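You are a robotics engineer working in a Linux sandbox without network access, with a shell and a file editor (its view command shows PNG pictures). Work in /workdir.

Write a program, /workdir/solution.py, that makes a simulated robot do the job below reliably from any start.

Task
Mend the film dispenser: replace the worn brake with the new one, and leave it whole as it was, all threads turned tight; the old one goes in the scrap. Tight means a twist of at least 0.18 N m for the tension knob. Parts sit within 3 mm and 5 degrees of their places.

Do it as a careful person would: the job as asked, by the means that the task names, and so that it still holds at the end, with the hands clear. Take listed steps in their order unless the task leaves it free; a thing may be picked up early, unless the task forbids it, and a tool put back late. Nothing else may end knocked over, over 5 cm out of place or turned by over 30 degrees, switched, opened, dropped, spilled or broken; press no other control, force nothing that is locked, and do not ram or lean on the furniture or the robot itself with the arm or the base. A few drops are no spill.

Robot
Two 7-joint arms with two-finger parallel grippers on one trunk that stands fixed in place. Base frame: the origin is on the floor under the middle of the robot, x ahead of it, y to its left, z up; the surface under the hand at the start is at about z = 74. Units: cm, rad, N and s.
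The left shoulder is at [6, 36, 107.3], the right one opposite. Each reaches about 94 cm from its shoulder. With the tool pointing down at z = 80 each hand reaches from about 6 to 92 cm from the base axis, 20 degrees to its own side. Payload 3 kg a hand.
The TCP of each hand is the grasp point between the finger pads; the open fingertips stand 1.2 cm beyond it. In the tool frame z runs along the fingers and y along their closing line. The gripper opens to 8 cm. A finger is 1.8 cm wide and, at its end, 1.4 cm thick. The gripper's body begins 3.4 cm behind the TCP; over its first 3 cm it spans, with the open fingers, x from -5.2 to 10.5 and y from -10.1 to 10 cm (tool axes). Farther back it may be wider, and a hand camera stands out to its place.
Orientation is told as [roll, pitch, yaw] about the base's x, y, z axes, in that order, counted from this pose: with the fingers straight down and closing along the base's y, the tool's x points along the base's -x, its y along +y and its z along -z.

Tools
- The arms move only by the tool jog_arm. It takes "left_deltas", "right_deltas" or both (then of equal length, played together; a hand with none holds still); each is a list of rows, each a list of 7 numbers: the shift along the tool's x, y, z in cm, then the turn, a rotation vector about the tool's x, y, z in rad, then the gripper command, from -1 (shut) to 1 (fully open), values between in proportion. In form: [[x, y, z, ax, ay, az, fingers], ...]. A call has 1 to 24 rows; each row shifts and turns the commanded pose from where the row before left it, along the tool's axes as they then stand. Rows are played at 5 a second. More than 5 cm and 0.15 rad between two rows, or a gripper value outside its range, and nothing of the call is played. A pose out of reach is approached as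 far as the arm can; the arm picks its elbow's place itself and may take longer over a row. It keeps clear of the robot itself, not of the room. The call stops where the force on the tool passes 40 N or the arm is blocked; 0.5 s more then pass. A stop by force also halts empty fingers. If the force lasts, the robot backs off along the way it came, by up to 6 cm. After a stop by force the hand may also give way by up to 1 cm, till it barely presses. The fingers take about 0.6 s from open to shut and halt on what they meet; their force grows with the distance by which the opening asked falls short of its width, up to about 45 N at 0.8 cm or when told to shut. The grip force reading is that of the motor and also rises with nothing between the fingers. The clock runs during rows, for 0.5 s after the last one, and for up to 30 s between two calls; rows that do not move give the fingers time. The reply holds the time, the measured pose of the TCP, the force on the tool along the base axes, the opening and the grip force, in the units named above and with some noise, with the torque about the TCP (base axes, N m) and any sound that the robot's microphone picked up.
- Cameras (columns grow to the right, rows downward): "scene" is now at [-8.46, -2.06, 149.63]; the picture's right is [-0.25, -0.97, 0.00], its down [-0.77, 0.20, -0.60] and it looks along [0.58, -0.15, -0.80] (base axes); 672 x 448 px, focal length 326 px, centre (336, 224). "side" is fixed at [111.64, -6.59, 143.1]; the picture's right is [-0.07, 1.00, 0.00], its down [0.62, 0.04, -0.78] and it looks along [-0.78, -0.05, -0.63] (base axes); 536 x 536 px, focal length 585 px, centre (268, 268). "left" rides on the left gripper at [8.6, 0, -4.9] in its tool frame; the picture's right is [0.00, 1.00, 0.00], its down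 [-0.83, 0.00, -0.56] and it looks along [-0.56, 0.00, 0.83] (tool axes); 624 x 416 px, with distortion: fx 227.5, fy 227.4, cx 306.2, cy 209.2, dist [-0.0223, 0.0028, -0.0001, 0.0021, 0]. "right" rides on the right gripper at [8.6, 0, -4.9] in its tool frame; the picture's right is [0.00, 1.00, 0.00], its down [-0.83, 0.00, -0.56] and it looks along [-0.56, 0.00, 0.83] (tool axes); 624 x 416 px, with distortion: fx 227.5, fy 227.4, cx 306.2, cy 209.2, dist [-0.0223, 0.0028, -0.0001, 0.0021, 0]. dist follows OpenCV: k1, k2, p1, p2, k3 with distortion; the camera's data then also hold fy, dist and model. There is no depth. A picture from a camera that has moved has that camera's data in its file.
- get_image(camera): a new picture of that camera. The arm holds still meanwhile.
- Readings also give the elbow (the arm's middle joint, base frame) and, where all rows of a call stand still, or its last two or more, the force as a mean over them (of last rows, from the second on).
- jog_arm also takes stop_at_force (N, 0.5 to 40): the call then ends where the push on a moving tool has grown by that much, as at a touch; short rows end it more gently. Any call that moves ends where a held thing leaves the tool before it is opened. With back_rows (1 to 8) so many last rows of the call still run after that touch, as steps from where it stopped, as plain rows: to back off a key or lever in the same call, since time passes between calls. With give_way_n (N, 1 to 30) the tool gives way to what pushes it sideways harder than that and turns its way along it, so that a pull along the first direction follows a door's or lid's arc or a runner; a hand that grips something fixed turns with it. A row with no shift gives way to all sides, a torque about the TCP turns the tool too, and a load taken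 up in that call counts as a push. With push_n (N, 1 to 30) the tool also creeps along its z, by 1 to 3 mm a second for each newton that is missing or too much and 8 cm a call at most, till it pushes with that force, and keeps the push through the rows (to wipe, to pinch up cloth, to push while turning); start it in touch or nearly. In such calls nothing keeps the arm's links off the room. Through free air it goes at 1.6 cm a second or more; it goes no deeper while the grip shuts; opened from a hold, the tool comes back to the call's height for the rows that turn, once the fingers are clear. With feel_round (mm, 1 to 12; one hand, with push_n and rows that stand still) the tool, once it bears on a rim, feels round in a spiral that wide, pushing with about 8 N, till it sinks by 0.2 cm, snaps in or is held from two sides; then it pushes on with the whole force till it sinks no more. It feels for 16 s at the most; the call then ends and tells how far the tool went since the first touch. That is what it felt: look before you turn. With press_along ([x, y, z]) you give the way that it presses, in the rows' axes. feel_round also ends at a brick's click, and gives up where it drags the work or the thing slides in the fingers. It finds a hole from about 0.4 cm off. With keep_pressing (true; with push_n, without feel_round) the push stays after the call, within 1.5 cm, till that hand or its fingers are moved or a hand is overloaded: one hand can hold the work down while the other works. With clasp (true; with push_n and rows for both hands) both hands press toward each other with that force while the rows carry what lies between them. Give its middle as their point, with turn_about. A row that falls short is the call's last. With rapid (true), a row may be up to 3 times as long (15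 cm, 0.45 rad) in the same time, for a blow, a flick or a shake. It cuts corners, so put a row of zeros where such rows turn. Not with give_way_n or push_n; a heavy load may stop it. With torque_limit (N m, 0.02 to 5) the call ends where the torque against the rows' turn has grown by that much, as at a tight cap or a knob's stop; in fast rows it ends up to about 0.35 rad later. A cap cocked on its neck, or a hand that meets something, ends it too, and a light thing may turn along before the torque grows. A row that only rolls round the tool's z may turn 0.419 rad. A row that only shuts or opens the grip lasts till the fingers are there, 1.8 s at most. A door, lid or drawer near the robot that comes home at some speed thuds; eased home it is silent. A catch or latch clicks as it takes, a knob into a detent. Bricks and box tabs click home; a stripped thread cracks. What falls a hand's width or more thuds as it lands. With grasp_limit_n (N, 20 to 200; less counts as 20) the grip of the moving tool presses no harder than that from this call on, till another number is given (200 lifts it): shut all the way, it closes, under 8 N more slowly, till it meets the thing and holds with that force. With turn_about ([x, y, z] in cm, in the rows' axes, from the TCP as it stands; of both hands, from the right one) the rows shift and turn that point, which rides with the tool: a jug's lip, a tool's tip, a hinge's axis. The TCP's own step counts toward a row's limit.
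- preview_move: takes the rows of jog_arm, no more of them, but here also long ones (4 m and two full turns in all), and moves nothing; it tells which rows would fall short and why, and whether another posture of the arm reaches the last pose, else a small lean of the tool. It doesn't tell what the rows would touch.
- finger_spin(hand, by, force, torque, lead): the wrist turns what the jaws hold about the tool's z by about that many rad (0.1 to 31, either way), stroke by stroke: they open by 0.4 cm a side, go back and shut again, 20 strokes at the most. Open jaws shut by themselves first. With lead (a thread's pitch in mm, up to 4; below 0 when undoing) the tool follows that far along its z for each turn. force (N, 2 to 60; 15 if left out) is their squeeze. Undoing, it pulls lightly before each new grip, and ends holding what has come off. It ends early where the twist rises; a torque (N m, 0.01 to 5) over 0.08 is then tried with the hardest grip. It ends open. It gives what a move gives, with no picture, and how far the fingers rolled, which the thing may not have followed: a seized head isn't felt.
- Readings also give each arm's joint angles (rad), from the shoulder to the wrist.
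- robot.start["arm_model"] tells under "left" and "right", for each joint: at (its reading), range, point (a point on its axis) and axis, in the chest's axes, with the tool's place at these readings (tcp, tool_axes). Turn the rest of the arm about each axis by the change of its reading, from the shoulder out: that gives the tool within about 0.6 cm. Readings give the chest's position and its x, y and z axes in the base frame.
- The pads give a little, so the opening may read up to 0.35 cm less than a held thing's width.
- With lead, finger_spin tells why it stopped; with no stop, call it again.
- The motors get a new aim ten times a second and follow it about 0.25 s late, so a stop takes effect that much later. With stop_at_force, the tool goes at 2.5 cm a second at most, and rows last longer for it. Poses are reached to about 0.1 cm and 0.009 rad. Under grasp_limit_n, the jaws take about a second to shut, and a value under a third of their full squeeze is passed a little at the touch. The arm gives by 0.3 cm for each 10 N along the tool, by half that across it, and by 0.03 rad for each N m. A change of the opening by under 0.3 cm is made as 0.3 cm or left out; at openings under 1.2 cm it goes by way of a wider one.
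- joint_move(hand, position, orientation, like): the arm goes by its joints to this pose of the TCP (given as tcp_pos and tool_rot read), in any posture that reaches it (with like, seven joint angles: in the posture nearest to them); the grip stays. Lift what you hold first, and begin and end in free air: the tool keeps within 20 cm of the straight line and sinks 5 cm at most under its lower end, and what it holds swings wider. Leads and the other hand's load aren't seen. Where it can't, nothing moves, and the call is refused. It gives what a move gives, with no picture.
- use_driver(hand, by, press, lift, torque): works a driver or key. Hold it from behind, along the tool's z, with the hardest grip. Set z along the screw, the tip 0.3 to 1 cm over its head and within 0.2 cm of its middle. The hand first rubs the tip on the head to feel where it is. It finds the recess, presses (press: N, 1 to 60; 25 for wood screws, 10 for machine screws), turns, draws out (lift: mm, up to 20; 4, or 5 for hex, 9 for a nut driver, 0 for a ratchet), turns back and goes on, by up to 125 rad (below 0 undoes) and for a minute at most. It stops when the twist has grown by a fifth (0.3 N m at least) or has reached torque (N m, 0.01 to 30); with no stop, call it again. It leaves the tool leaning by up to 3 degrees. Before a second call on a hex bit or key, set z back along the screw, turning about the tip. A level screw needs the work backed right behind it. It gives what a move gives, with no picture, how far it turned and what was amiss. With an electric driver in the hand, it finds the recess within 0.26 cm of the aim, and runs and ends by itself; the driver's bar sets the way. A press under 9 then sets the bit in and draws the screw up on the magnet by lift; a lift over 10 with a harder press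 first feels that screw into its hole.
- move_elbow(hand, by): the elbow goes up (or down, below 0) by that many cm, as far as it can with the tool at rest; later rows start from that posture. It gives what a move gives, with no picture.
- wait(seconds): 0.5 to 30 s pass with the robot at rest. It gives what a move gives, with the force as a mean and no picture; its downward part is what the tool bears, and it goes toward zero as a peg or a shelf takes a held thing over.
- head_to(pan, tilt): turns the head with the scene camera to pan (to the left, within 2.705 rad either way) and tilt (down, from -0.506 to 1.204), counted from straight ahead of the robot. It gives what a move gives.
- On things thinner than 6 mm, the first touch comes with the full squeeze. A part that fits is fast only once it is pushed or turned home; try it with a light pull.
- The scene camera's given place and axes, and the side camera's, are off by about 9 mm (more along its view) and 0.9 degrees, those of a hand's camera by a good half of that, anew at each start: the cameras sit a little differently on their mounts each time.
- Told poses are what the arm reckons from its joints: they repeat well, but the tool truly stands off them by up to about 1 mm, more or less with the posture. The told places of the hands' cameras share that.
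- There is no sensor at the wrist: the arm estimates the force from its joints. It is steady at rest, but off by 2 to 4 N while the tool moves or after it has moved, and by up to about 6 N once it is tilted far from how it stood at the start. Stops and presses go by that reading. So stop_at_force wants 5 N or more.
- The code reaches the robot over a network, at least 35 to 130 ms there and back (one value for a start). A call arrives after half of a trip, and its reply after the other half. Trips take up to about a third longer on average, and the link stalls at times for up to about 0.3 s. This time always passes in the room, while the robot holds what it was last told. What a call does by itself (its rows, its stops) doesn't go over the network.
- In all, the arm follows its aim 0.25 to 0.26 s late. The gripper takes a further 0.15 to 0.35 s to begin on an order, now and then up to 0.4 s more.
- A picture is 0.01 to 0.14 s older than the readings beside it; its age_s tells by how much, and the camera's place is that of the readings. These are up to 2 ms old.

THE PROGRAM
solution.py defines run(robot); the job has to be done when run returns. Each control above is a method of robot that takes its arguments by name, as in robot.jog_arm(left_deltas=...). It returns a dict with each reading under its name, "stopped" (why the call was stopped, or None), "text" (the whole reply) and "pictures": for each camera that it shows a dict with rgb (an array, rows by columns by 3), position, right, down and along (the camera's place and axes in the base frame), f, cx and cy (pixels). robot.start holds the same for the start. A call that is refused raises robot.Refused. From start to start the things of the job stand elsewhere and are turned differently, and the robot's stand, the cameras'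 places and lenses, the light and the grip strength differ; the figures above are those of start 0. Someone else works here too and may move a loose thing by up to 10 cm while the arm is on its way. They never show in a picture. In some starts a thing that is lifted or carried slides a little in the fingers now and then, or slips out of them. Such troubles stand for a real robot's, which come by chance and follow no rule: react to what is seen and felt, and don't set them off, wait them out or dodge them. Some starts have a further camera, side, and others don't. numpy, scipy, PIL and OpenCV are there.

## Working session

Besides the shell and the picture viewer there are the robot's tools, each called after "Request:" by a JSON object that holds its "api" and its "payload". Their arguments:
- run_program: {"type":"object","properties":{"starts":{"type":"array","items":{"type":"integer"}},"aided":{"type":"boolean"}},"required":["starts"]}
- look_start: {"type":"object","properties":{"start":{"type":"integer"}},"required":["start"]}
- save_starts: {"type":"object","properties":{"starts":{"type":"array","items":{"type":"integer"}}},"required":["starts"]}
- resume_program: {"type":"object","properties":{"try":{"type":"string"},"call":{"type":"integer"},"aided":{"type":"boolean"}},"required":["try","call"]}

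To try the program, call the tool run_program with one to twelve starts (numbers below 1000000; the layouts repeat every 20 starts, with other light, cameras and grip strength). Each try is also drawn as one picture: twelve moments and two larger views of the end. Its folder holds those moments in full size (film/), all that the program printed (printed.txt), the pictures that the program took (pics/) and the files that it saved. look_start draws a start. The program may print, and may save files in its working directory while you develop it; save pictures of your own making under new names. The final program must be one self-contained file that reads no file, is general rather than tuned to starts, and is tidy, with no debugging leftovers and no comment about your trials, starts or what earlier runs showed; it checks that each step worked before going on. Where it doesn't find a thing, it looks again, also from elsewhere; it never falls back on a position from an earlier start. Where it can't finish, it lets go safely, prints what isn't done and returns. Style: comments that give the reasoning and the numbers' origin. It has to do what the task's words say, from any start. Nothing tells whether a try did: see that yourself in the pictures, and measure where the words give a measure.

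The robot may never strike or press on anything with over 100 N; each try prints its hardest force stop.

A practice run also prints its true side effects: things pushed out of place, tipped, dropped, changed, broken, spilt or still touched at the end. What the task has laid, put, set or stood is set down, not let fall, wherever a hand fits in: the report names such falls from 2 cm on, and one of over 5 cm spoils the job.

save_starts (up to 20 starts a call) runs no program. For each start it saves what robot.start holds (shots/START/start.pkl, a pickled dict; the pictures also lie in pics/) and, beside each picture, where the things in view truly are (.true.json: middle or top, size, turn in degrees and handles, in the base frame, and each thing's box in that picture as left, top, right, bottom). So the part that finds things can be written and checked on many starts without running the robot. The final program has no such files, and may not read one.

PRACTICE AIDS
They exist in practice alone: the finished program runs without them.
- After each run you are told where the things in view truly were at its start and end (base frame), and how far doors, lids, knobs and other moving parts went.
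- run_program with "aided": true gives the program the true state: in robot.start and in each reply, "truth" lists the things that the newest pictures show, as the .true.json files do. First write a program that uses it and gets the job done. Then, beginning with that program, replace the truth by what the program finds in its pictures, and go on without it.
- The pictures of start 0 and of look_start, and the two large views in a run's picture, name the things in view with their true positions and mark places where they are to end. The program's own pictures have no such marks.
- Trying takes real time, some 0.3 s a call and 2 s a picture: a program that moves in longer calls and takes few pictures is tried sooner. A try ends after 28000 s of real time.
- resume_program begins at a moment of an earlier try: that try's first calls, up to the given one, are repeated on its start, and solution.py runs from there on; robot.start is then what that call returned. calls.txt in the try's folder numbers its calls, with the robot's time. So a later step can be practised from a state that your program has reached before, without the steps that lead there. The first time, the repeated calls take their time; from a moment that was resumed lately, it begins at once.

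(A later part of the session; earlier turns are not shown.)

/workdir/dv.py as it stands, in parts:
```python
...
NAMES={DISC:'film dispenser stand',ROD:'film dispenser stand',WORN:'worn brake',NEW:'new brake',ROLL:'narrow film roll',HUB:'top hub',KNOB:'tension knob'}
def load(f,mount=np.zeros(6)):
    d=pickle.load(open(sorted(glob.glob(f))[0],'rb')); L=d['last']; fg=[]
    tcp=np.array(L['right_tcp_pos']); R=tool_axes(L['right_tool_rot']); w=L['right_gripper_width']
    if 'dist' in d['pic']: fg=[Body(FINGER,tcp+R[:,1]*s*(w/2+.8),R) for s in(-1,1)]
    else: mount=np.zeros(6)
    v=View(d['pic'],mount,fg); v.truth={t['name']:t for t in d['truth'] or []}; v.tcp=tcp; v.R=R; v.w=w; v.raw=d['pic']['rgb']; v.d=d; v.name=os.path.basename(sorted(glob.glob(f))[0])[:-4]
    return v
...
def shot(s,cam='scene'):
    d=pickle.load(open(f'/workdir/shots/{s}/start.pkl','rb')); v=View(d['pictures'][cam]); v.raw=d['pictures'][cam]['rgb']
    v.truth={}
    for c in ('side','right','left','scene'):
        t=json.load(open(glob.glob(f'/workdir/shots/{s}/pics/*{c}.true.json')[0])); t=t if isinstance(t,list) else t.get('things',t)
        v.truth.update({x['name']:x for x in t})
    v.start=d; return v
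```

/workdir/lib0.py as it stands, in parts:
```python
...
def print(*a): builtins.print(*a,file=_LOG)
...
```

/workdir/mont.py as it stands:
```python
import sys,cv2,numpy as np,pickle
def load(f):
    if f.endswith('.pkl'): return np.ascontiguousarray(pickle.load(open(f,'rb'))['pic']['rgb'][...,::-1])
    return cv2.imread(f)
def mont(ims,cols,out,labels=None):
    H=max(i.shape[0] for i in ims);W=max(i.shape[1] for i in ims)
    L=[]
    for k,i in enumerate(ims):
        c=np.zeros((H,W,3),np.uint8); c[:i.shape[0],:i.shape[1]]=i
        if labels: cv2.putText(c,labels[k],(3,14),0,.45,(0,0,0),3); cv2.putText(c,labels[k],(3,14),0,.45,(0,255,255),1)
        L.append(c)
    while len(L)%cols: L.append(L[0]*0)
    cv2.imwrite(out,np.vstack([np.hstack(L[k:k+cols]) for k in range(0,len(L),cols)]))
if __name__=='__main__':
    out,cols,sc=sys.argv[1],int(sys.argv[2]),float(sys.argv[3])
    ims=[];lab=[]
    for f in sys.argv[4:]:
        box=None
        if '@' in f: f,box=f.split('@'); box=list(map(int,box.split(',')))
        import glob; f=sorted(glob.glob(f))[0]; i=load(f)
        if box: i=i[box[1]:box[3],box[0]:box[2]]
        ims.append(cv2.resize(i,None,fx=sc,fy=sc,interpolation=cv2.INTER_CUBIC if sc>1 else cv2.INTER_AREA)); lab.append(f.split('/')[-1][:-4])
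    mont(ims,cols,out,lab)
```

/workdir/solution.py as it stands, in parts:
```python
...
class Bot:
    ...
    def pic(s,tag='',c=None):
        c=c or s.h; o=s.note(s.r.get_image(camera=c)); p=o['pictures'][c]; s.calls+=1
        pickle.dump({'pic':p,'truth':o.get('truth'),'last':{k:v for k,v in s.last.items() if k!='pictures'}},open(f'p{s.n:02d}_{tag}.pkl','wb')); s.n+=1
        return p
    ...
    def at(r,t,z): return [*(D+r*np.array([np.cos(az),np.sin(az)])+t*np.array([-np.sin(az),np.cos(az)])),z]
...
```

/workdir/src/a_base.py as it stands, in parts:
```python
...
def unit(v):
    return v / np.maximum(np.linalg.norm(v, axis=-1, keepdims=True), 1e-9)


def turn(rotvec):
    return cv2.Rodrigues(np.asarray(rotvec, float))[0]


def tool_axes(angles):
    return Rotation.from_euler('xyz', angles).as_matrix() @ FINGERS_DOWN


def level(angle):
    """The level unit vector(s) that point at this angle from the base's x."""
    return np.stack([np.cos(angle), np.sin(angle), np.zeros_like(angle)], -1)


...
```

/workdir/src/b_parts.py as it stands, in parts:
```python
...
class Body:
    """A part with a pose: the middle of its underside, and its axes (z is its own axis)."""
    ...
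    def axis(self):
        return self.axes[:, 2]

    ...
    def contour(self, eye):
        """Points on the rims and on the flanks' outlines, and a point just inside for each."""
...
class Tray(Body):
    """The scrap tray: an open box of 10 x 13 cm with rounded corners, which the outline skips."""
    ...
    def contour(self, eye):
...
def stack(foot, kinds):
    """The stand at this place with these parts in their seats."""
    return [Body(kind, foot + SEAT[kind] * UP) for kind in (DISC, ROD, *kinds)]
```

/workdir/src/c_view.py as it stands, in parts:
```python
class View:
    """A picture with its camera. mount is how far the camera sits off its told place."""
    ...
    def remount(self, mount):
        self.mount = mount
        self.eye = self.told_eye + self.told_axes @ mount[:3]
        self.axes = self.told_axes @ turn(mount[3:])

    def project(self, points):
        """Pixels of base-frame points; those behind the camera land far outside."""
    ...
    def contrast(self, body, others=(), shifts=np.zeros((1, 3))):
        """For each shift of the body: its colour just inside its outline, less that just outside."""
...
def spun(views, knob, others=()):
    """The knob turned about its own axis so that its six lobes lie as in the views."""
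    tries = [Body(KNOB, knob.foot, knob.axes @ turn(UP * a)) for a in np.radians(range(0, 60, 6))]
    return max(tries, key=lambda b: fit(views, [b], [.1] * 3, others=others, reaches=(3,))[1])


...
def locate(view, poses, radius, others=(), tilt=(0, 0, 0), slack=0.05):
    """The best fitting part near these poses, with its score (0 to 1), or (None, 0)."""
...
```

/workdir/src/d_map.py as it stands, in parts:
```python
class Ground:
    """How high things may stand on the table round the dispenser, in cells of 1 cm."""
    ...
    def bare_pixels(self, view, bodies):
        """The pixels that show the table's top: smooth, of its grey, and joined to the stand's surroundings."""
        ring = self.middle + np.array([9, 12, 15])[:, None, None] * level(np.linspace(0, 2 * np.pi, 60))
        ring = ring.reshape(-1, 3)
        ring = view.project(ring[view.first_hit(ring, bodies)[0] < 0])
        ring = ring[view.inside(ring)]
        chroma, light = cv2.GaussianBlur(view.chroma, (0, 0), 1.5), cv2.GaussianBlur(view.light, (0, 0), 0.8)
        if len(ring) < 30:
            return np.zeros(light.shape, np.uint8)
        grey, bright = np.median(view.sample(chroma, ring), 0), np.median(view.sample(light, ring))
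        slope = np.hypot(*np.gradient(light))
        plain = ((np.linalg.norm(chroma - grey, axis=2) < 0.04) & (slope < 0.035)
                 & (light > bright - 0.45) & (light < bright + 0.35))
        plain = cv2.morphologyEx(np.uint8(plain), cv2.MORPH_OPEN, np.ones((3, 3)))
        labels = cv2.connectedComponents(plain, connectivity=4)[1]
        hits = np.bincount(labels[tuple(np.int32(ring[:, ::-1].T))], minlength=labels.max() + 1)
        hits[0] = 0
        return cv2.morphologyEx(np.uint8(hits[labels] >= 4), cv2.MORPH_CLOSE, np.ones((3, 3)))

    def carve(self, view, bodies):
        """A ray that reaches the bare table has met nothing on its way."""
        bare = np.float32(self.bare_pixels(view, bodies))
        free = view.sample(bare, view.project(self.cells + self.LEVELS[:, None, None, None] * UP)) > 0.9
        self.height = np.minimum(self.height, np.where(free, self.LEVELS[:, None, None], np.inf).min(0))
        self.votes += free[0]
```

```bash
cd /workdir; python3 - <<'E'
s=open('src/d_map.py').read()
s=s.replace("""        plain = cv2.morphologyEx(np.uint8(plain), cv2.MORPH_OPEN, np.ones((3, 3)))
""","""        plain = cv2.morphologyEx(np.uint8(plain), cv2.MORPH_OPEN, np.ones((3, 3)))
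        for body in [*bodies, *view.fingers]:
            corners = view.project(body.contour(view.eye)[0])
            if (corners > -999).all():
                cv2.fillConvexPoly(plain, cv2.convexHull(np.int32(corners)), 0)
""")
s+='''    def clear(self, body):
        """Forget what stood where this body is: from now on it is known by itself."""
        self.height[self.gap_to(body) < 2] = 0

    def gap_to(self, body):
        """How far each cell lies outside the body's footprint."""
        if isinstance(body, Tray):
            return (abs((self.cells - body.foot) @ body.axes[:, :2]) - body.half).max(2)
        spine = body.at(np.linspace(0, body.kind.height, 5)[:, None])[:, :2]
        return np.linalg.norm(self.cells[:, :, None, :2] - spine, axis=3).min(2) - body.kind.radius

    def room(self, bodies):
        """How far each cell is from the nearest thing or the table's edge."""
        return np.min([ndimage.distance_transform_edt(self.height == 0), *map(self.gap_to, bodies)], 0)

    def obstacles(self, bodies):
        """The likely height of each cell, with these bodies standing on the table."""
        inward = ndimage.distance_transform_edt(self.height > 0)
        height = np.maximum(self.height - 1.3 * inward, np.minimum(self.height, 3))
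        top = np.zeros(height.shape, np.uint8)
        cv2.fillConvexPoly(top, cv2.convexHull(np.int32(np.argwhere(self.votes >= 2)[:, ::-1])), 1)
        height[(top == 0) & (self.cells[..., 0] < self.middle[0])] = 0
        for body in bodies:
            tall = (body.contour(self.middle)[0] - self.middle)[:, 2].max()
            height = np.maximum(height, tall * (self.gap_to(body) < 0.7))
        return ndimage.maximum_filter(height, footprint=ndimage.generate_binary_structure(2, 1))

    def index(self, points):
        return tuple(np.moveaxis(np.clip(np.rint(points - self.middle)[..., :2] + self.SPAN, 0, 2 * self.SPAN).astype(int), -1, 0))

    def clash(self, obstacles, points):
        """How deep the points (last axis but one) lie in obstacles, summed, in cm."""
        height = obstacles[self.index(points)]
        return (np.clip(height + 0.5 - (points[..., 2] - self.middle[2]), 0, 4) * (height > 0)).sum(-1)

'''
open('src/d_map.py','w').write(s)
E
cat > src/e_hand.py <<'E'

class Trouble(Exception):
    """A step did not work."""


class Dropped(Trouble):
    """The part has left the fingers."""


class Hand:
    """One arm. It keeps the commanded pose, from which jog_arm's rows count."""

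    def __init__(self, robot, side):
        self.robot, self.side, self.readings = robot, side, {}
        self.note(robot.start)
        joints = self.readings[side + '_joint angles']
        self.angles = np.array([0, 0, joints[0] + joints[2] - joints[6]])
        self.opening, self.held_width = 8.0, None
        self.follow()

    def note(self, reply):
        self.readings.update(reply)
        self.at = np.array(self.readings[self.side + '_tcp_pos'], float)
        self.axes = tool_axes(self.readings[self.side + '_tool_rot'])
        self.force = np.array(self.readings[self.side + '_force'], float)
        self.width = self.readings[self.side + '_gripper_width']

    def call(self, name, **arguments):
        reply = getattr(self.robot, name)(**arguments)
        self.note(reply)
        return reply

    def follow(self):
        """Take the measured pose for the commanded one; the yaw keeps count of whole turns."""
        angles = np.array(self.readings[self.side + '_tool_rot'], float)
        angles[2] += 2 * np.pi * np.round((self.angles[2] - angles[2]) / (2 * np.pi))
        self.pos, self.angles = self.at.copy(), angles

    def poses(self, way, step, twist):
        """The way (a list of positions with angles) cut into even steps, from the commanded pose on."""
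        poses = [(self.pos, self.angles)]
        for pos, angles in way:
            pos0, angles0 = poses[-1]
            count = int(np.ceil(max(np.linalg.norm(pos - pos0) / step, np.linalg.norm(angles - angles0) / twist) - 1e-3))
            poses += [(pos0 + (pos - pos0) * k / count, angles0 + (angles - angles0) * k / count)
                      for k in range(1, count + 1)]
        return poses

    def row(self, start=None, end=None):
        step = [0.0] * 6
        if start:
            axes = tool_axes(start[1])
            step = [*(end[0] - start[0]) @ axes, *Rotation.from_matrix(axes.T @ tool_axes(end[1])).as_rotvec()]
        return [*map(float, step), float(np.clip(self.opening / 4 - 1, -1, 1))]

    def jog(self, rows, **options):
        reply = self.call('jog_arm', **{self.side + '_deltas': rows}, **options)
        if self.held_width and self.width < self.held_width - 1.2:
            self.held_width = None
            self.follow()
            raise Dropped('the part slipped out of the fingers')
        return reply

    def can_follow(self, way):
        poses = self.poses(way, 25, 0.6)[:25]
        rows = [self.row(a, b) for a, b in zip(poses, poses[1:])]
        return not rows or 'fall short' not in self.call('preview_move', **{self.side + '_deltas': rows})['text']

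    def move(self, way, step=4.0, twist=0.3, opening=None):
        """Go along the way through free air, after setting the opening if one is given."""
        if opening is not None:
            self.opening = opening
        poses = self.poses(way, step, twist)
        rows = [self.row()] * (opening is not None) + [self.row(a, b) for a, b in zip(poses, poses[1:])]
        for first in range(0, len(rows), 24):
            stopped = self.jog(rows[first:first + 24], rapid=twist > 0.15)['stopped']
            if stopped:
                self.follow()
                raise Trouble('the arm was stopped: %s' % stopped)
        self.pos, self.angles = poses[-1]
        if np.linalg.norm(self.at - self.pos) > 1.2 or np.trace(self.axes.T @ tool_axes(self.angles)) < 2.99:
            self.follow()
            raise Trouble('the arm did not reach its pose')

    def settle(self, pos, angles):
        """Go to a pose close by, by the measured one: that takes out what stops have left over."""
        for _ in range(3):
            self.follow()
            self.move([(pos, angles)], 1.5, 0.08)
            if np.linalg.norm(self.at - pos) < 0.08:
                break

    def shift(self, by, step=2.0, opening=None):
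        self.move([(self.pos + by, self.angles)], step, 0.1, opening)

    def feel(self, by, limit, step=0.5):
        """Go straight on till the push has grown by limit. True if it has."""
        poses = self.poses([(self.pos + by, self.angles)], step, 0.1)
        rows = [self.row(a, b) for a, b in zip(poses, poses[1:])]
        for first in range(0, len(rows), 24):
            if self.jog(rows[first:first + 24], stop_at_force=limit)['stopped']:
                self.pos = self.pos + unit(by) * ((self.at - self.pos) @ unit(by))
                return True
        self.pos = poses[-1][0]
        return False

    def grip(self, opening):
        self.opening, self.held_width = opening, None
        self.jog([self.row()])

E
cat > src/f_plan.py <<'E'

SHOULDER = np.array([6.0, -36.0, 107.3])
SIDE_PITCH = 1.10


def grip_of(kind, height, pitch=0.0, ahead=0.0):
    """An upright part in the tool's frame, held this high above its underside."""
    axes = tool_axes([0, pitch, 0])
    return Body(kind, np.array([-ahead, 0, -height]) @ axes, axes.T)


def side_grip(kind):
    return grip_of(kind, 2.85, SIDE_PITCH, 0.6)


TOP_GRIP = {KNOB: grip_of(KNOB, 1.75), ROLL: grip_of(ROLL, 9.5), HUB: grip_of(HUB, 3.35),
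            NEW: grip_of(NEW, 2.5), WORN: grip_of(WORN, 2.5)}
GRIP_WIDTH = {KNOB: 4.4, ROLL: 5.8, HUB: 5.4, NEW: 3.6, WORN: 3.6}


def pose_for(grip, foot, yaw, lean=0.0):
    """The tool's pose that stands a part, held like this, upright on foot; lean takes pitch off."""
    x, y, z = FINGERS_DOWN @ grip.axis
    angles = np.array([np.arctan2(y, z), -np.arctan2(x, np.hypot(y, z)) - lean, yaw])
    return foot - tool_axes(angles) @ grip.foot, angles


def raised(pose, by):
    return pose[0] + by * UP, pose[1]


def hand_points(opening):
    """Points on the outside of the hand and wrist, in the tool's frame."""
    fingers = [(x, side * (opening / 2 + out), z) for x in (-.9, .9) for side in (-1, 1)
               for out, z in ((0, 1.2), (1.4, 1.2), (2.2, -1.5))]
    palm = [(x, y, z) for y in range(-10, 11, 2) for x, z in ((-2, -3.5), (2, -3.5), (-3, -7), (3, -7))]
    box = [(-5.2, y, z) for y in (-1.5, 0, 1.5) for z in (-4.5, -6.5, -8.4)]
    camera = [(x, y, z) for y in (-2, 2) for x, z in ((5, -8), (8.1, -5), (11.3, -5.5))]
    ring = [*4.8 * level(np.arange(8) * np.pi / 4)[:, :2], (0, -9.5), (0, 9.5)]
    wrist = [(x, y, z) for x, y in ring for z in (-12, -16, -21)]
    return np.array(fingers + palm + box + camera + wrist, float)


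def bearing(point):
    return np.arctan2(point[1] - SHOULDER[1], point[0] - SHOULDER[0])


def strain(pose):
    """0 for a pose that the right arm takes with ease, about 1 near a limit."""
    pos, (_, pitch, yaw) = pose
    twist = yaw - bearing(pos)
    wrist = np.linalg.norm((pos - 21 * tool_axes(pose[1])[:, 2] - SHOULDER)[:2])
    if pitch < 0.4:
        return max(0, -1.6 - twist, twist - 3.2) / 0.4 + max(0, 28 - wrist) / 6 + max(0, wrist - 74) / 4
    return max(0, abs(twist) - 2.6) / 0.35 + max(0, 44 - wrist) / 14 + max(0, wrist - 66) / 7


def yaws_at(point):
    return bearing(point) + np.radians(np.arange(-175, 200, 7.5))

E
cat > src/g_job.py <<'E'

class Job:
    def __init__(self, robot):
        self.robot = robot
        self.hand = Hand(robot, 'right')
        self.mount = np.zeros(6)
        self.ground = self.stand = None
        self.on_rod = [WORN, ROLL, HUB, KNOB]
        self.loose = {}     # what stands on the table, by kind
        self.held = None    # the part in the fingers, in the tool's frame
        self.undone = 0.0

    # ---- what is where

    def with_hub(self, body):
        """The body, and the hub as well where it rides in the roll."""
        if body.kind is ROLL:
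            return [body, Body(HUB, body.at(SEAT[HUB] - SEAT[ROLL]), body.axes)]
        return [body]

    def bodies(self, but=()):
        found = stack(self.stand, self.on_rod) + [b for body in self.loose.values() for b in self.with_hub(body)]
        return [b for b in found if b.kind not in but]

    def carried(self):
        if not self.held:
            return []
        return self.with_hub(self.held.moved(self.hand.at, self.hand.axes))

    def look(self):
        hand = self.hand
        picture = hand.call('get_image', camera='right')['pictures']['right']
        fingers = [Body(FINGER, hand.at + side * (hand.width / 2 + 0.8) * hand.axes[:, 1], hand.axes)
                   for side in (-1, 1)]
        view = View(picture, self.mount, fingers)
        if self.ground:
            self.ground.carve(view, self.bodies() + self.carried())
        return view

    def look_from_head(self):
        return View(self.hand.call('get_image', camera='scene')['pictures']['scene'])

    # ---- moving about

    def outside(self, opening):
        points = hand_points(opening)
        if self.held:
            rim = self.held.kind.radius * level(np.arange(8) * np.pi / 4)
            points = np.vstack([points, rim @ self.held.axes.T + self.held.foot])
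        return points

    def clashes(self, poses, points, but=()):
        placed = np.array([points @ tool_axes(angles).T + pos for pos, angles in poses])
        return self.ground.clash(self.ground.obstacles(self.bodies(but)), placed)

    def options(self, grip, foot, opening, but, lean=0.0):
        """All the hand's poses for this part at this place, and what each costs."""
        poses = [pose_for(grip, foot, yaw, lean) for yaw in yaws_at(foot)]
        clash = self.clashes(poses, hand_points(opening), but)
        clash = np.convolve(np.pad(clash, 1, 'edge'), [0.15, 1, 0.15], 'valid')
        return poses, clash / 3 + np.array([strain(p) for p in poses]) ** 2

    def route(self, goal, upright):
        """Up, across and down to the goal, no higher than the things in between ask for."""
        hand = self.hand
        points = self.outside(8)
        for z in max(hand.pos[2], goal[0][2]) + np.arange(0, 30, 2.0):
            start, end = (np.array([*pos[:2], z]) for pos in (hand.pos, goal[0]))
            across = [(end, goal[1])]
            if upright:
                plumb = lambda pos, angles: np.array([0, 0, np.clip(angles[2], bearing(pos) - 1.7, bearing(pos) + 3.3)])
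                across = [(start, plumb(start, hand.angles)), (end, plumb(end, goal[1])), *across]
            poses = [p for p in hand.poses([(start, hand.angles), *across], 1.5, 0.1) if p[0][2] > z - 0.01]
            if z > self.stand[2] + 31 or not self.clashes(poses, points - [0, 0, -1.5]).any():
                return [(start, hand.angles), *across, goal]

    def travel(self, poses, costs, rise):
        """Go to hover over the cheapest of the poses that the arm can take; returns that pose."""
        hand = self.hand
        costs = costs + 0.06 * np.array([abs(p[1][2] - hand.angles[2]) for p in poses])
        for k in np.argsort(costs)[:12]:
            goal = raised(poses[k], rise)
            for upright in (False, True):
                way = self.route(goal, upright)
                if hand.can_follow(way + [raised(poses[k], -0.5)]):
                    hand.move(way, *((3.0, 0.2) if self.held else (4.5, 0.35)))
                    return poses[k]
        raise Trouble('the arm finds no way to a place')

    # ---- first look round

    def find_stand(self, table):
        for pan in (None, 0, -0.5, 0.5):
            if pan is not None:
                self.hand.move([(np.array([35, -55, table + 38]), np.array([0, 0, -0.5]))])
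                self.hand.call('head_to', pan=pan, tilt=0.85)
            view = self.look_from_head()
            disc, score = locate(view, [Body(DISC, [55, -5, table])], 45)
            if score > 0.45:
                bodies = stack(disc.foot, self.on_rod)
                if view.contrast(bodies[3], bodies[:3] + bodies[4:])[0] > 0.35:
                    return view, disc.foot
        raise Trouble('the dispenser was not found')

    def survey(self):
        hand, table = self.hand, 74.0
        left = Hand(self.robot, 'left')
        left.move([(np.array([28, 62, table + 40]), left.angles)])
        overview, rough = self.find_stand(table)
        ahead = bearing(rough)
        views = []
        side = -2.1 if np.linalg.norm((rough - SHOULDER)[:2]) > 62 else -1.5
        for out, left, z, pitch, yaw in ((-6, -6, 32, 0, 0), (-7, 0, 31, 0, 2.8), (0, 0, 22, 0, 2.8), (0, 0, 22, 0, 1.2),
                                         (-3, 4, 30, 0, -1.4), (0, 0, 25, 0.8, side), (0, 0, 23, 0, -0.4)):
            pos = rough + out * level(ahead) + left * level(ahead + np.pi / 2) + z * UP
            hand.move([(pos, np.array([0, pitch, ahead + yaw]))], 4.5, 0.35)
            views.append(self.look())
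        self.calibrate(views, rough)
        overview.remount(np.r_[(self.stand - rough) @ overview.told_axes, 0, 0, 0])
        self.ground = Ground(self.stand)
        for view in (overview, *views):
            self.ground.carve(view, self.bodies())
        self.ground.clear(self.bodies()[0])
        for kind in (NEW, TRAY):
            sightings = [locate(view, self.poses_of(kind, self.stand), 33, self.bodies(), (0, 0, 0.1 * (kind is TRAY)))
                         for view in (overview, views[0], views[4])]
            body, score = max(sightings, key=lambda s: s[1])
            if score > 0.45:
                self.loose[kind] = body
                self.ground.clear(body)

    def poses_of(self, kind, foot):
        if kind is TRAY:
            return [Tray(TRAY, foot, turn(UP * a)) for a in np.radians(range(0, 180, 15))]
        return [Body(kind, foot)]

    def calibrate(self, views, rough):
        spread = [0.6] * 3 + [0.01] * 3
        sightings = [locate(view, [Body(DISC, rough)], 6, slack=1)[0] for view in views]
        middle = np.median([rough] + [s.foot for s in sightings if s], 0)
        bodies = stack(np.array([*middle[:2], rough[2]]), [ROLL, HUB, KNOB])
        (disc,), _ = fit(views, bodies[:1], (1, 1, .3), mount=spread, others=bodies[1:], reaches=(20, 12, 8))
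        bodies, _ = fit(views, stack(disc.foot, [ROLL, HUB, KNOB]), (1, 1, .3), mount=spread, reaches=(8, 5))
        bodies[-1] = spun(views, bodies[-1], bodies[:-1])
        bodies, quality = fit(views, bodies, (1, 1, .3), mount=spread, reaches=(3, 2, 2))
        if quality < 0.55:
            raise Trouble('the dispenser could not be measured')
        self.mount, self.stand = views[0].mount, bodies[0].foot

    # ---- measuring

    def measure_stand(self, view):
        """Fit the stand anew, with what is on it; True if it is where it was thought to be."""
        others = self.bodies(but=(DISC, ROD, *self.on_rod)) + self.carried()
        disc, score = locate(view, [Body(DISC, self.stand)], 12, others + stack(self.stand, self.on_rod)[1:])
        if score < 0.3:
            raise Trouble('the stand was lost from sight')
        shown = [kind for kind in self.on_rod if kind is not ROLL or HUB not in self.on_rod]
        bodies = stack(np.array([*disc.foot[:2], self.stand[2]]), self.on_rod)
        if KNOB in self.on_rod:
            bodies[-1] = spun([view], bodies[-1], bodies[:-1])
        bodies, _ = fit([view], bodies, (.5, .5, .05), others=others, reaches=(3, 2, 2))
        moved = np.linalg.norm(bodies[0].foot[:2] - self.stand[:2])
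        self.stand = np.array([*bodies[0].foot[:2], self.stand[2]])
        return moved < 1.5

    def measure_held(self, view):
        """Fit the part between the fingers."""
        hand = self.hand
        bodies = self.carried()
        shift, tilt = (0.4, 0.05, 0.4), (0.01, 0.1, 0)
        bodies, quality = fit([view], bodies, shift, tilt, hand.axes, reaches=(14, 8, 5, 3))
        if self.held.kind is KNOB:
            bodies = [spun([view], bodies[0])]
        bodies, quality = fit([view], bodies, shift, tilt, hand.axes, reaches=(3, 2, 2))
        self.held = bodies[0].moved(-hand.at).moved(0, hand.axes.T)
        return quality

    def find(self, kind, view):
        """Look for a loose part in this view, near where it was; True if it is still there."""
        last = self.loose[kind]
        others = self.bodies(but=(kind, HUB if kind is ROLL else kind)) + self.carried()
        if kind is ROLL:
            others += self.with_hub(last)[1:]
        body, score = locate(view, self.poses_of(kind, last.foot), 12, others, (0, 0, 0.1 * (kind is TRAY)))
        if score < 0.3:
            raise Trouble('the %s is not where it was' % kind.name)
        if kind is ROLL:
            body = fit([view], self.with_hub(body), (.3, .3, .05), others=others[:-1], reaches=(4, 2, 2))[0][0]
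        body.foot[2] = last.foot[2]
        self.loose[kind] = body
        return np.linalg.norm(body.foot - last.foot) < 1.5

    # ---- taking and putting

    def place_of(self, kind):
        return self.stand + SEAT[kind] * UP if kind in self.on_rod else self.loose[kind].foot

    def take(self, kind, grip):
        """Close the fingers on a part, after a last look at it from just above."""
        hand, on_rod = self.hand, kind in self.on_rod
        opening = min(8.0, GRIP_WIDTH[kind] + 3)
        but = (kind, HUB) if not on_rod else (DISC, ROD, *self.on_rod)
        for _ in range(4):
            foot = self.place_of(kind)
            rise = max(6.0, self.stand[2] + 18.5 - pose_for(grip, foot, 0)[0][2]) if on_rod else 6.0
            hand.opening = 8.0
            pose = self.travel(*self.options(grip, foot, opening, but), rise)
            view = self.look()
            if self.measure_stand(view) if on_rod else self.find(kind, view):
                break
        else:
            raise Trouble('the %s does not stay in its place' % kind.name)
        pose = pose_for(grip, self.place_of(kind), pose[1][2])
        hand.opening = opening
        hand.settle(*raised(pose, rise - 1))
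        if hand.feel(pose[0] - hand.pos, 8):
            raise Trouble('the hand met something on its way to the %s' % kind.name)
        hand.grip(0)
        if abs(hand.width - GRIP_WIDTH[kind] + 0.1) > 0.45:
            raise Trouble('the fingers missed the %s' % kind.name)
        hand.held_width = hand.width
        self.held = Body(kind, self.place_of(kind), self.loose[kind].axes if not on_rod else np.eye(3)).moved(-hand.at).moved(0, hand.axes.T)
        self.held.foot[1] = 0

    def lift(self):
        """Raise the held part clear of the table or the rod."""
        hand, kind = self.hand, self.held.kind
        height = 3.0
        if kind in self.on_rod:
            height = ROD.height + 1.5 - SEAT[kind]
            self.on_rod = self.on_rod[:self.on_rod.index(kind)]
        self.loose.pop(kind, None)
        if hand.feel(height * UP, 15):
            raise Trouble('the %s does not come free' % kind.name)

    def release(self, opening, rise):
        self.hand.grip(opening)
        self.held = None
        self.hand.shift(rise * UP, 2.5)

    def free_spot(self, kind, later):
        """Places to stand a part on, best first: roomy, near, and out of the way of later grips."""
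        room = self.ground.room(self.bodies())[::2, ::2]
        cells = self.ground.cells[::2, ::2]
        away = np.linalg.norm(cells - self.stand, axis=2)
        good = (room > kind.radius + 1.5) & (away > 12) & (away < 35)
        cells, cost = cells[good], (0.03 * away + 0.05 * np.maximum(0, kind.radius + 6 - room) ** 2)[good]
        cost += [strain((cell, (0, 0, bearing(cell)))) ** 2 for cell in cells]
        for poses, costs in later:
            points = np.array([hand_points(7) @ tool_axes(angles).T + pos for pos, angles in poses])
            low = points[..., 2] < self.stand[2] + self.with_hub(Body(kind, 0 * UP))[-1].at(4)[2]
            for k, cell in enumerate(cells):
                blocked = (low & (np.linalg.norm(points[..., :2] - cell[:2], axis=2) < kind.radius + 2.5)).any(1)
                cost[k] += np.sort(np.minimum(costs + 5 * blocked, 5))[:3].mean()
        return cells[np.argsort(cost)]

    def later_grips(self):
        stand = (DISC, ROD, WORN, ROLL, HUB, KNOB)
        later = [self.options(side_grip(NEW), self.stand + SEAT[NEW] * UP, 6.6, [k for k in stand if k not in self.loose])]
        if NEW in self.loose:
            later.append(self.options(side_grip(NEW), self.loose[NEW].foot, 6.6, (NEW, *self.on_rod)))
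        if TRAY in self.loose:
            later.append(self.tray_options(side_grip(WORN), self.on_rod))
        return later

    def park(self):
        """Stand the held part on a free spot of the table."""
        hand, kind = self.hand, self.held.kind
        opening = min(8.0, GRIP_WIDTH[kind] + 2)
        for spot in self.free_spot(kind, self.later_grips())[:40]:
            poses, costs = self.options(self.held, spot, opening + 1, ())
            if costs.min() < 0.5:
                break
        else:
            raise Trouble('there is no free spot for the %s' % kind.name)
        pose = self.travel(poses, costs, 3.0)
        self.measure_held(self.look())
        pose = pose_for(self.held, spot, pose[1][2])
        hand.move([raised(pose, 1.5)], 1.5, 0.08)
        if not hand.feel(-2.5 * UP, 6, 0.25) or hand.at[2] > pose[0][2] + 0.7:
            raise Trouble('the %s does not meet the table where it should' % kind.name)
        self.loose[kind] = Body(kind, spot)
        self.release(opening, 7)
        self.find(kind, self.look())

    def tray_options(self, grip, but=()):
        tray = self.loose[TRAY]
        lean = 0.3 if pose_for(grip, tray.foot, 0)[1][1] > 0.7 else 0.0
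        foot = tray.foot + (0.4 + WORN.radius * np.sin(lean)) * UP
        poses, costs = self.options(grip, foot, 4.6, (TRAY, *but), lean)
        return poses, costs + 0.3 * np.array([(level(p[1][2]) @ tray.axes[:, 1]) ** 2 for p in poses])

    def scrap(self):
        """Set the worn brake down in the tray."""
        hand = self.hand
        for _ in range(4):
            poses, costs = self.tray_options(self.held)
            back = [(pos + 7 * level(angles[2]), angles) for pos, angles in poses]
            yaw = self.travel(back, costs, 10.0)[1][2]
            view = self.look()
            self.measure_held(view)
            if self.find(TRAY, view):
                break
        poses, costs = self.tray_options(self.held)
        pose = self.travel(poses, costs + [abs(p[1][2] - yaw) for p in poses], 5.0)
        if not hand.feel(-6 * UP, 7, 0.4) or hand.at[2] > pose[0][2] + 1.0:
            raise Trouble('the worn brake does not meet the floor of the tray')
        self.loose[WORN] = Body(WORN, self.loose[TRAY].foot + 0.4 * UP)
        self.release(hand.width + 1.1, 9)
        hand.grip(8)
        self.look()

    def put_on_rod(self):
        """Lower the held part over the rod, as far as it goes by itself."""
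        hand, kind = self.hand, self.held.kind
        rest = SEAT[kind] + (0.9 if kind is KNOB else 0)
        rise = ROD.height + 1.5 - rest
        for attempt in range(6):
            pose = self.travel(*self.options(self.held, self.stand + rest * UP, 6.6, (DISC, ROD, *self.on_rod)), rise)
            view = self.look()
            self.measure_held(view)
            if not self.measure_stand(view):
                continue
            pose = pose_for(self.held, self.stand + rest * UP, pose[1][2])
            hand.settle(*raised(pose, rise - 0.5))
            hand.feel(-(rise + 0.3) * UP, 7, 0.3 if kind is KNOB else 0.5)
            if hand.at[2] < pose[0][2] + (0.25 if kind is KNOB else 0.4):
                return
            hand.feel(np.array([0, 0, pose[0][2] + rise - hand.pos[2]]), 20)
        raise Trouble('the %s does not go onto the rod' % kind.name)

    def seat(self):
        kind = self.held.kind
        self.put_on_rod()
        self.on_rod += [ROLL, HUB] if kind is ROLL else [kind]
        self.release(8.0 if kind is ROLL else 6.6, max(6.0, self.stand[2] + 18.5 - self.hand.pos[2]))
        self.measure_stand(self.look())

    # ---- the thread

    def twist_to(self, yaw, opening=None, lead=True):
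        hand = self.hand
        rise = 0.15 * (yaw - hand.angles[2]) / (2 * np.pi) * lead
        hand.move([(hand.pos + rise * UP, np.array([*hand.angles[:2], yaw]))], 1.0, 0.39, opening)

    def is_free(self):
        """A light pull: 3 mm on the commanded pose make about 9 N on a knob that is fast."""
        hand = self.hand
        z = hand.at[2]
        hand.shift(0.35 * UP)
        free = hand.at[2] - z > 0.25
        if not free:
            hand.shift(-0.35 * UP)
        return free

    def unscrew(self):
        hand = self.hand
        low, high = bearing(self.stand) + np.array([-1.7, 3.3])
        self.take(KNOB, TOP_GRIP[KNOB])
        hand.shift(-0.4 * UP)
        start = hand.angles[2]
        hand.move([(hand.pos, hand.angles + [0, 0, 0.6])], 1.0, 0.12)
        hand.shift(0.4 * UP)
        for _ in range(14):
            self.twist_to(high, 0)
            hand.held_width = hand.width
            self.undone += high - start
            if self.undone > 20 and self.is_free():
                return
            hand.held_width = None
            self.twist_to(low, 5.8, lead=False)
            start = low
        raise Trouble('the knob does not come off its thread')

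    def screw_on(self):
        hand = self.hand
        low, high = bearing(self.stand) + np.array([-1.7, 3.3])
        self.put_on_rod()
        hand.shift(-0.12 * UP)
        left = self.undone - 8
        while left > 0:
            end = max(low, hand.angles[2] - left)
            left -= hand.angles[2] - end
            self.twist_to(end, 0)
            hand.held_width = None
            self.twist_to(high if left > 0 else high - 1.5, 5.8, lead=False)
        self.held = None
        self.on_rod.append(KNOB)
        for _ in range(3):
            reply = hand.call('finger_spin', hand='right', by=12, force=40, torque=0.3, lead=1.5)
            hand.follow()
            if 'twist' in (reply['stopped'] or ''):
                break
        hand.opening = 6.6
        hand.shift(6 * UP)
        self.measure_stand(self.look())

    def mend(self):
        self.survey()
        self.unscrew()
        self.lift()
        self.park()
        self.take(ROLL, TOP_GRIP[ROLL])
        self.lift()
        self.park()
        self.take(WORN, side_grip(WORN))
        self.lift()
        self.scrap()
        self.take(NEW, side_grip(NEW))
        self.lift()
        self.seat()
        self.take(ROLL, TOP_GRIP[ROLL])
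        self.lift()
        self.seat()
        self.take(KNOB, TOP_GRIP[KNOB])
        self.lift()
        self.screw_on()


def run(robot):
    Job(robot).mend()
E
cat > src/z_dev.py <<'E'

# ======== development hooks ========
import pickle, traceback, time, builtins
_LOG = open('log.txt', 'w', buffering=1)
def log(*a): builtins.print(*a, file=_LOG)
_NAMES = {DISC:'film dispenser stand',WORN:'worn brake',NEW:'new brake',ROLL:'narrow film roll',HUB:'top hub',KNOB:'tension knob',TRAY:'scrap tray'}
_T = {}; _S = {'n': 1, 'calls': 0, 'job': None, 'clock': 0}
_f = lambda v, n=2: ' '.join('%.*f' % (n, x) for x in v)
_call = Hand.call
def _c(self, name, **kw):
    t = time.time(); o = _call(self, name, **kw); _S['calls'] += 1; _S['clock'] = self.readings['clock']
    for x in o.get('truth') or []: _T[x['name']] = x
    h = self.side; r = self.readings; job = _S['job']
    ex = [l for l in o['text'].split('\n') if not l.startswith(('left', 'right_', 'right j', 'clock', 'chest', 'head', 'stops so', 'taken'))]
    ex = [('STOP-F' if 'changed by as much' in e else e[:260]) for e in ex]
    if name == 'preview_move':
        if 'every row' not in o['text']: log(' ', _S['calls'], 'prev', *ex)
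        return o
    if name == 'get_image':
        p = dict(o['pictures'][kw['camera']]); p['png'] = cv2.imencode('.png', p.pop('rgb'))[1]
        tag = [f.name for f in traceback.extract_stack() if f.name not in ('_c', '_w', 'look')][-1]
        st = dict(mount=job.mount, stand=job.stand, on_rod=[k.name for k in job.on_rod], loose={k.name: (b.foot, b.axes) for k, b in job.loose.items()},
                  held=job.held and (job.held.kind.name, job.held.foot, job.held.axes))
        pickle.dump({'pic': p, 'truth': list(_T.values()), 'last': {k: v for k, v in r.items() if k not in ('pictures', 'truth', 'arm_model')}, 'state': st}, open('p%02d_%s.pkl' % (_S['n'], tag), 'wb'))
        log(' ', _S['calls'], 'pic', _S['n'], tag); _S['n'] += 1
        return o
    rel = ''
    if job and job.held and _NAMES[job.held.kind] in _T:
        x = _T[_NAMES[job.held.kind]]; rel = 'rel ' + _f((np.array(x['centre']) - self.at) @ self.axes, 1) + ' t%d' % x['tilt']
    log(' ', _S['calls'], name[:4], r['clock'], _f(self.at), '|', _f(r[h + '_tool_rot']), 'F', _f(self.force, 0), 'Tz', r[h + '_wrist_torque'][2], 'w', self.width, round(r[h + '_grasp_force']), rel, *ex)
    return o
Hand.call = _c
def _err(kind, body):
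    x = _T.get(_NAMES[kind])
    if not x: return _f(body.foot)
    c = body.at(15.3 / 2 if kind is DISC else kind.height / 2)
    return 'ERR %s %s tilt %.1f/%d' % (kind.name, _f(c - x['centre']), np.degrees(np.arccos(np.clip(body.axis[2], -1, 1))), x['tilt'])
def _wrap(name, after=None):
    fn = getattr(Job, name)
    def _w(self, *a, **k):
        if not after: log('>', name, *[getattr(x, 'name', '') for x in a], _S['clock'])
        try: r = fn(self, *a, **k)
        except Trouble as e:
            if not hasattr(e, 'seen'): e.seen = 1; log('!!', name, repr(e))
            raise
        if after: log('=', name, after(self, r, *a))
        return r
    setattr(Job, name, _w)
_sc = lambda: ' '.join('%.2f' % q for b, q in sorted(locate.last, key=lambda r: -r[1])[:2])
for _n in 'survey unscrew take lift park scrap seat put_on_rod screw_on'.split(): _wrap(_n)
_wrap('calibrate', lambda j, r, *a: _err(DISC, Body(DISC, j.stand)) + ' mount ' + _f(j.mount[:3]) + ' ' + _f(np.degrees(j.mount[3:])))
_wrap('measure_stand', lambda j, r, *a: '%s %s %s' % (r, _sc(), _err(DISC, Body(DISC, j.stand))))
_wrap('measure_held', lambda j, r, *a: 'q %.2f foot %s axis %s %s' % (r, _f(j.held.foot), _f(j.held.axis), _err(j.held.kind, j.carried()[0])))
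_wrap('find', lambda j, r, k, *a: '%s %s %s' % (r, _sc(), _err(k, j.loose[k])))
_wrap('travel', lambda j, r, poses, costs, *a: 'cost %.2f (min %.2f) twist %.2f' % ([c for p, c in zip(poses, costs) if p is r][0], costs.min(), r[1][2] - bearing(r[0])))
_init = Job.__init__
def _i(self, robot): _S['job'] = self; _init(self, robot)
Job.__init__ = _i
_run = run
def run(robot):
    try: _run(robot)
    except Exception as e:
        log(traceback.format_exc()); print('EXC', repr(e))
    j = _S['job']
    if j.ground: pickle.dump((j.ground.middle, j.ground.height, j.ground.votes), open('ground.pkl', 'wb'))
    print('end', _S['clock'])
E
cat > build.sh <<'E'
#!/bin/bash
cd /workdir; if [ "$1" = final ]; then cat src/[a-g]_*.py > solution.py; else cat src/[a-g]_*.py src/z_dev.py > solution.py; fi; python3 -m py_compile solution.py && wc -l solution.py
E
chmod +x build.sh; ./build.sh
python3 - <<'E'
s=open('/workdir/dv.py').read()
s=s.replace("L=d['last']; fg=[]","L=d['last']; fg=[]\n    if 'png' in d['pic']: d['pic']['rgb']=cv2.imdecode(d['pic']['png'],1)\n    if mount is None: mount=d['state']['mount'] if 'state' in d else np.zeros(6)")
s=s.replace("def load(f,mount=np.zeros(6)):","def load(f,mount=None):")
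open('/workdir/dv.py','w').write(s)
s=open('/workdir/mont.py').read()
s=s.replace("    if f.endswith('.pkl'): return np.ascontiguousarray(pickle.load(open(f,'rb'))['pic']['rgb'][...,::-1])","    if f.endswith('.pkl'):\n        p=pickle.load(open(f,'rb'))['pic']; return np.ascontiguousarray((p['rgb'] if 'rgb' in p else cv2.imdecode(p['png'],1))[...,::-1])")
open('/workdir/mont.py','w').write(s)
E
```

```text
1065 solution.py
```

Request:
{"api": "run_program", "payload": {"starts": [0,8,16], "aided": true}}

```text
start 0: the program ran to its end; ended at 178 s after 103 calls; force stops 0; side effects: wrapper brake is still touched; picture: runs/013_start0/film.png
truly, at the start (base frame, cm): film dispenser stand middle [44.2, -11.5, 81.7], turned -90.0 degrees; new brake middle [33.1, -25.8, 75.6], turned -121.0 degrees; narrow film roll middle [44.2, -11.5, 81.8], turned -90.0 degrees; top hub middle [44.2, -11.5, 86.4], turned -90.0 degrees; tension knob middle [44.2, -11.5, 89.2], turned -90.0 degrees; worn brake middle [44.2, -11.5, 77.2], turned -90.0 degrees; scrap top [48.0, 2.8, 74.4], turned 90.0 degrees; hook pack middle [54.5, -41.5, 75.0], turned -92.0 degrees; caster wheel middle [53.4, 17.5, 81.7], turned to 0.0 degrees (shut 0.0, open 360.0); screw tin middle [44.5, -41.5, 75.0], turned -100.0 degrees; caster wheel middle [45.4, 17.5, 81.7], turned to -0.0 degrees (shut 0.0, open 360.0); pin pack middle [51.5, -49.2, 75.0], turned -84.0 degrees; caster wheel middle [53.4, 24.5, 81.7], turned to 0.0 degrees (shut 0.0, open 360.0); caster wheel middle [45.4, 24.5, 81.7], turned to -0.0 degrees (shut 0.0, open 360.0); brake caster middle [53.2, 17.5, 78.4], turned 0.0 degrees; plain caster middle [44.2, 17.5, 78.4], turned 0.0 degrees
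truly, at the end (base frame, cm): film dispenser stand middle [44.2, -11.5, 81.7], turned -90.0 degrees; new brake middle [44.1, -11.5, 92.4], turned -123.0 degrees; narrow film roll middle [33.2, -0.6, 79.0], turned -93.0 degrees; top hub middle [33.2, -0.5, 83.6], turned -93.0 degrees; tension knob middle [57.3, -18.4, 75.2], turned -46.0 degrees; worn brake middle [47.6, 3.1, 76.0], turned -166.0 degrees; scrap top [48.0, 2.8, 74.4], turned 90.0 degrees; scrap tray middle [48.0, 2.8, 75.4], turned -90.0 degrees; caster wheel middle [45.4, 17.5, 81.7], turned to -0.0 degrees (shut 0.0, open 360.0); caster wheel middle [53.4, 17.5, 81.7], turned to 0.0 degrees (shut 0.0, open 360.0); plain caster middle [44.2, 17.5, 78.4], turned 0.0 degrees; brake caster middle [53.2, 17.5, 78.4], turned 0.0 degrees; screw tin middle [44.5, -41.5, 75.0], turned -100.0 degrees; hook pack middle [54.5, -41.5, 75.0], turned -92.0 degrees; doorstop middle [34.0, -41.5, 75.1], turned 175.0 degrees; caster block middle [48.0, 21.0, 75.7], turned -90.0 degrees
truly, parts that move: caster wheel turns from 0 (shut) to 360 (open) degrees: 0 at the start, 0 to 0 on the way, 0 at the end; caster wheel turns from 0 (shut) to 360 (open) degrees: -0 at the start, -0 to -0 on the way, -0 at the end; caster wheel turns from 0 (shut) to 360 (open) degrees: 0 at the start, 0 to 0 on the way, 0 at the end; caster wheel turns from 0 (shut) to 360 (open) degrees: -0 at the start, -0 to -0 on the way, -0 at the end; red parts box inner wall turns from 90 (shut) to 0 (open) degrees: -0 at the start, -0 to -0 on the way, -0 at the end; red parts box wall top turns from 90 (shut) to 0 (open) degrees: -0 at the start, -0 to -0 on the way, -0 at the end; red parts box left front ear turns from 90 (shut) to 0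 (open) degrees: -0 at the start, -0 to -0 on the way, -0 at the end; red parts box front wall turns from 90 (shut) to 0 (open) degrees: -0 at the start, -0 to -0 on the way, -0 at the end
EXC Trouble('the stand was lost from sight')
end 178.4

start 8: the program ran to its end; ended at 181 s after 103 calls; force stops 0; side effects: wrapper brake is still touched; picture: runs/013_start8/film.png
truly, at the start (base frame, cm): film dispenser stand middle [70.5, -1.5, 81.7], turned -91.0 degrees; new brake middle [76.3, -14.2, 75.6], turned 179.0 degrees; narrow film roll middle [70.5, -1.5, 81.8], turned -91.0 degrees; top hub middle [70.5, -1.5, 86.4], turned -91.0 degrees; tension knob middle [70.5, -1.5, 89.2], turned -91.0 degrees; worn brake middle [70.5, -1.5, 77.2], turned -91.0 degrees; scrap top [73.0, 17.8, 74.4], turned 90.0 degrees; caster wheel middle [70.4, 32.5, 81.7], turned to -0.0 degrees (shut 0.0, open 360.0); caster wheel middle [78.4, 32.5, 81.7], turned to 0.0 degrees (shut 0.0, open 360.0); caster wheel middle [70.4, 39.5, 81.7], turned to -0.0 degrees (shut 0.0, open 360.0); plain caster middle [69.3, 32.5, 78.4], turned 0.0 degrees; caster wheel middle [78.4, 39.5, 81.7], turned to 0.0 degrees (shut 0.0, open 360.0); brake caster middle [78.2, 32.5, 78.4], turned 0.0 degrees; plain caster middle [69.3, 39.5, 78.4], turned 0.0 degrees; scrap tray middle [73.0, 17.8, 75.4], turned -90.0 degrees; caster block middle [73.0, 36.0, 75.7], turned -90.0 degrees
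truly, at the end (base frame, cm): film dispenser stand middle [70.6, -1.7, 81.7], turned -90.0 degrees; new brake middle [70.6, -1.7, 92.4], turned -177.0 degrees; narrow film roll middle [55.6, 19.6, 79.0], turned -94.0 degrees; top hub middle [55.5, 19.7, 83.6], turned -94.0 degrees; tension knob middle [57.9, 5.5, 75.2], turned -36.0 degrees; worn brake middle [73.6, 17.6, 76.0], turned -86.0 degrees; scrap top [73.0, 17.8, 74.4], turned 90.0 degrees; scrap tray middle [73.0, 17.8, 75.4], turned -90.0 degrees; screw tin middle [69.5, -26.5, 75.0], turned -100.0 degrees; hook pack middle [79.5, -26.5, 75.0], turned -92.0 degrees; doorstop middle [59.0, -26.5, 75.1], turned 175.0 degrees; dispenser leaflet middle [98.7, 14.3, 87.3], turned -73.0 degrees; caster wheel middle [70.4, 32.5, 81.7], turned to -0.0 degrees (shut 0.0, open 360.0); caster wheel middle [78.4, 32.5, 81.7], turned to 0.0 degrees (shut 0.0, open 360.0); plain caster middle [69.3, 32.5, 78.4], turned 0.0 degrees; pin pack middle [76.5, -34.2, 75.0], turned -84.0 degrees
truly, parts that move: caster wheel turns from 0 (shut) to 360 (open) degrees: -0 at the start, -0 to -0 on the way, -0 at the end; caster wheel turns from 0 (shut) to 360 (open) degrees: 0 at the start, 0 to 0 on the way, 0 at the end; caster wheel turns from 0 (shut) to 360 (open) degrees: -0 at the start, -0 to -0 on the way, -0 at the end; caster wheel turns from 0 (shut) to 360 (open) degrees: 0 at the start, 0 to 0 on the way, 0 at the end; caster wheel turns from 0 (shut) to 360 (open) degrees: -0 at the start, -0 to -0 on the way, -0 at the end; red parts box inner wall turns from 90 (shut) to 0 (open) degrees: -0 at the start, -0 to -0 on the way, -0 at the end; red parts box wall top turns from 90 (shut) to 0 (open) degrees: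 -0 at the start, -0 to -0 on the way, -0 at the end; red parts box front wall turns from 90 (shut) to 0 (open) degrees: -0 at the start, -0 to -0 on the way, -0 at the end
EXC Trouble('the stand was lost from sight')
end 181.4

start 16: the program ran to its end; ended at 128 s after 69 calls; force stops 0; side effects: wrapper roll is still touched; picture: runs/013_start16/film.png
truly, at the start (base frame, cm): film dispenser stand middle [36.1, -6.9, 81.7], turned -77.0 degrees; new brake middle [52.5, -23.6, 75.6], turned -11.0 degrees; narrow film roll middle [36.1, -6.9, 81.8], turned -77.0 degrees; top hub middle [36.1, -6.9, 86.4], turned -77.0 degrees; tension knob middle [36.1, -6.9, 89.2], turned -77.0 degrees; worn brake middle [36.1, -6.9, 77.2], turned -77.0 degrees; scrap top [52.8, 0.6, 74.4], turned -92.0 degrees; caster wheel middle [45.4, 27.5, 81.7], turned to -0.0 degrees (shut 0.0, open 360.0); scrap tray middle [52.8, 0.6, 75.4], turned 88.0 degrees; caster wheel middle [53.4, 27.5, 81.7], turned to 0.0 degrees (shut 0.0, open 360.0); plain caster middle [44.3, 27.5, 78.4], turned 0.0 degrees; brake caster middle [53.2, 27.5, 78.4], turned 0.0 degrees; caster wheel middle [45.4, 34.5, 81.7], turned to -0.0 degrees (shut 0.0, open 360.0); hook pack middle [54.5, -31.5, 75.0], turned -92.0 degrees; caster wheel middle [53.4, 34.5, 81.7], turned to 0.0 degrees (shut 0.0, open 360.0); plain caster middle [44.3, 34.5, 78.4], turned 0.0 degrees
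truly, at the end (base frame, cm): film dispenser stand middle [36.1, -6.9, 81.7], turned -77.0 degrees; new brake middle [52.5, -23.6, 75.6], turned -11.0 degrees; narrow film roll middle [31.2, -21.8, 82.0], turned -92.0 degrees; top hub middle [31.2, -21.8, 86.6], turned -92.0 degrees; tension knob middle [37.0, 8.3, 75.2], turned -23.0 degrees; worn brake middle [36.1, -6.9, 77.2], turned -77.0 degrees; scrap top [52.8, 0.6, 74.4], turned -92.0 degrees; doorstop middle [34.0, -31.5, 75.1], turned 175.0 degrees; screw tin middle [44.5, -31.5, 75.0], turned -100.0 degrees; remote middle [36.5, -39.2, 74.9], turned -87.0 degrees; hook pack middle [54.5, -31.5, 75.0], turned -92.0 degrees; pin pack middle [51.5, -39.2, 75.0], turned -84.0 degrees; red parts box inner wall middle [44.5, -48.1, 74.1], turned to -0.0 degrees (shut 90.0, open 0.0); scrap tray middle [52.8, 0.6, 75.4], turned 88.0 degrees; red parts box wall top middle [44.5, -51.0, 74.1], turned to -0.0 degrees (shut 90.0, open 0.0); red parts box right front ear middle [31.7, -54.1, 74.1], turned to -0.0 degrees (shut 90.0, open 0.0)
truly, parts that move: caster wheel turns from 0 (shut) to 360 (open) degrees: -0 at the start, -0 to -0 on the way, -0 at the end; caster wheel turns from 0 (shut) to 360 (open) degrees: 0 at the start, 0 to 0 on the way, 0 at the end; caster wheel turns from 0 (shut) to 360 (open) degrees: -0 at the start, -0 to -0 on the way, -0 at the end; caster wheel turns from 0 (shut) to 360 (open) degrees: 0 at the start, 0 to 0 on the way, 0 at the end; caster wheel turns from 0 (shut) to 360 (open) degrees: -0 at the start, -0 to -0 on the way, -0 at the end; red parts box inner wall turns from 90 (shut) to 0 (open) degrees: -0 at the start, -0 to -0 on the way, -0 at the end; red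 parts box wall top turns from 90 (shut) to 0 (open) degrees: -0 at the start, -0 to -0 on the way, -0 at the end; red parts box right front ear turns from 90 (shut) to 0 (open) degrees: -0 at the start, -0 to -0 on the way, -0 at the end
EXC Trouble('the arm did not reach its pose')
end 128.4
```

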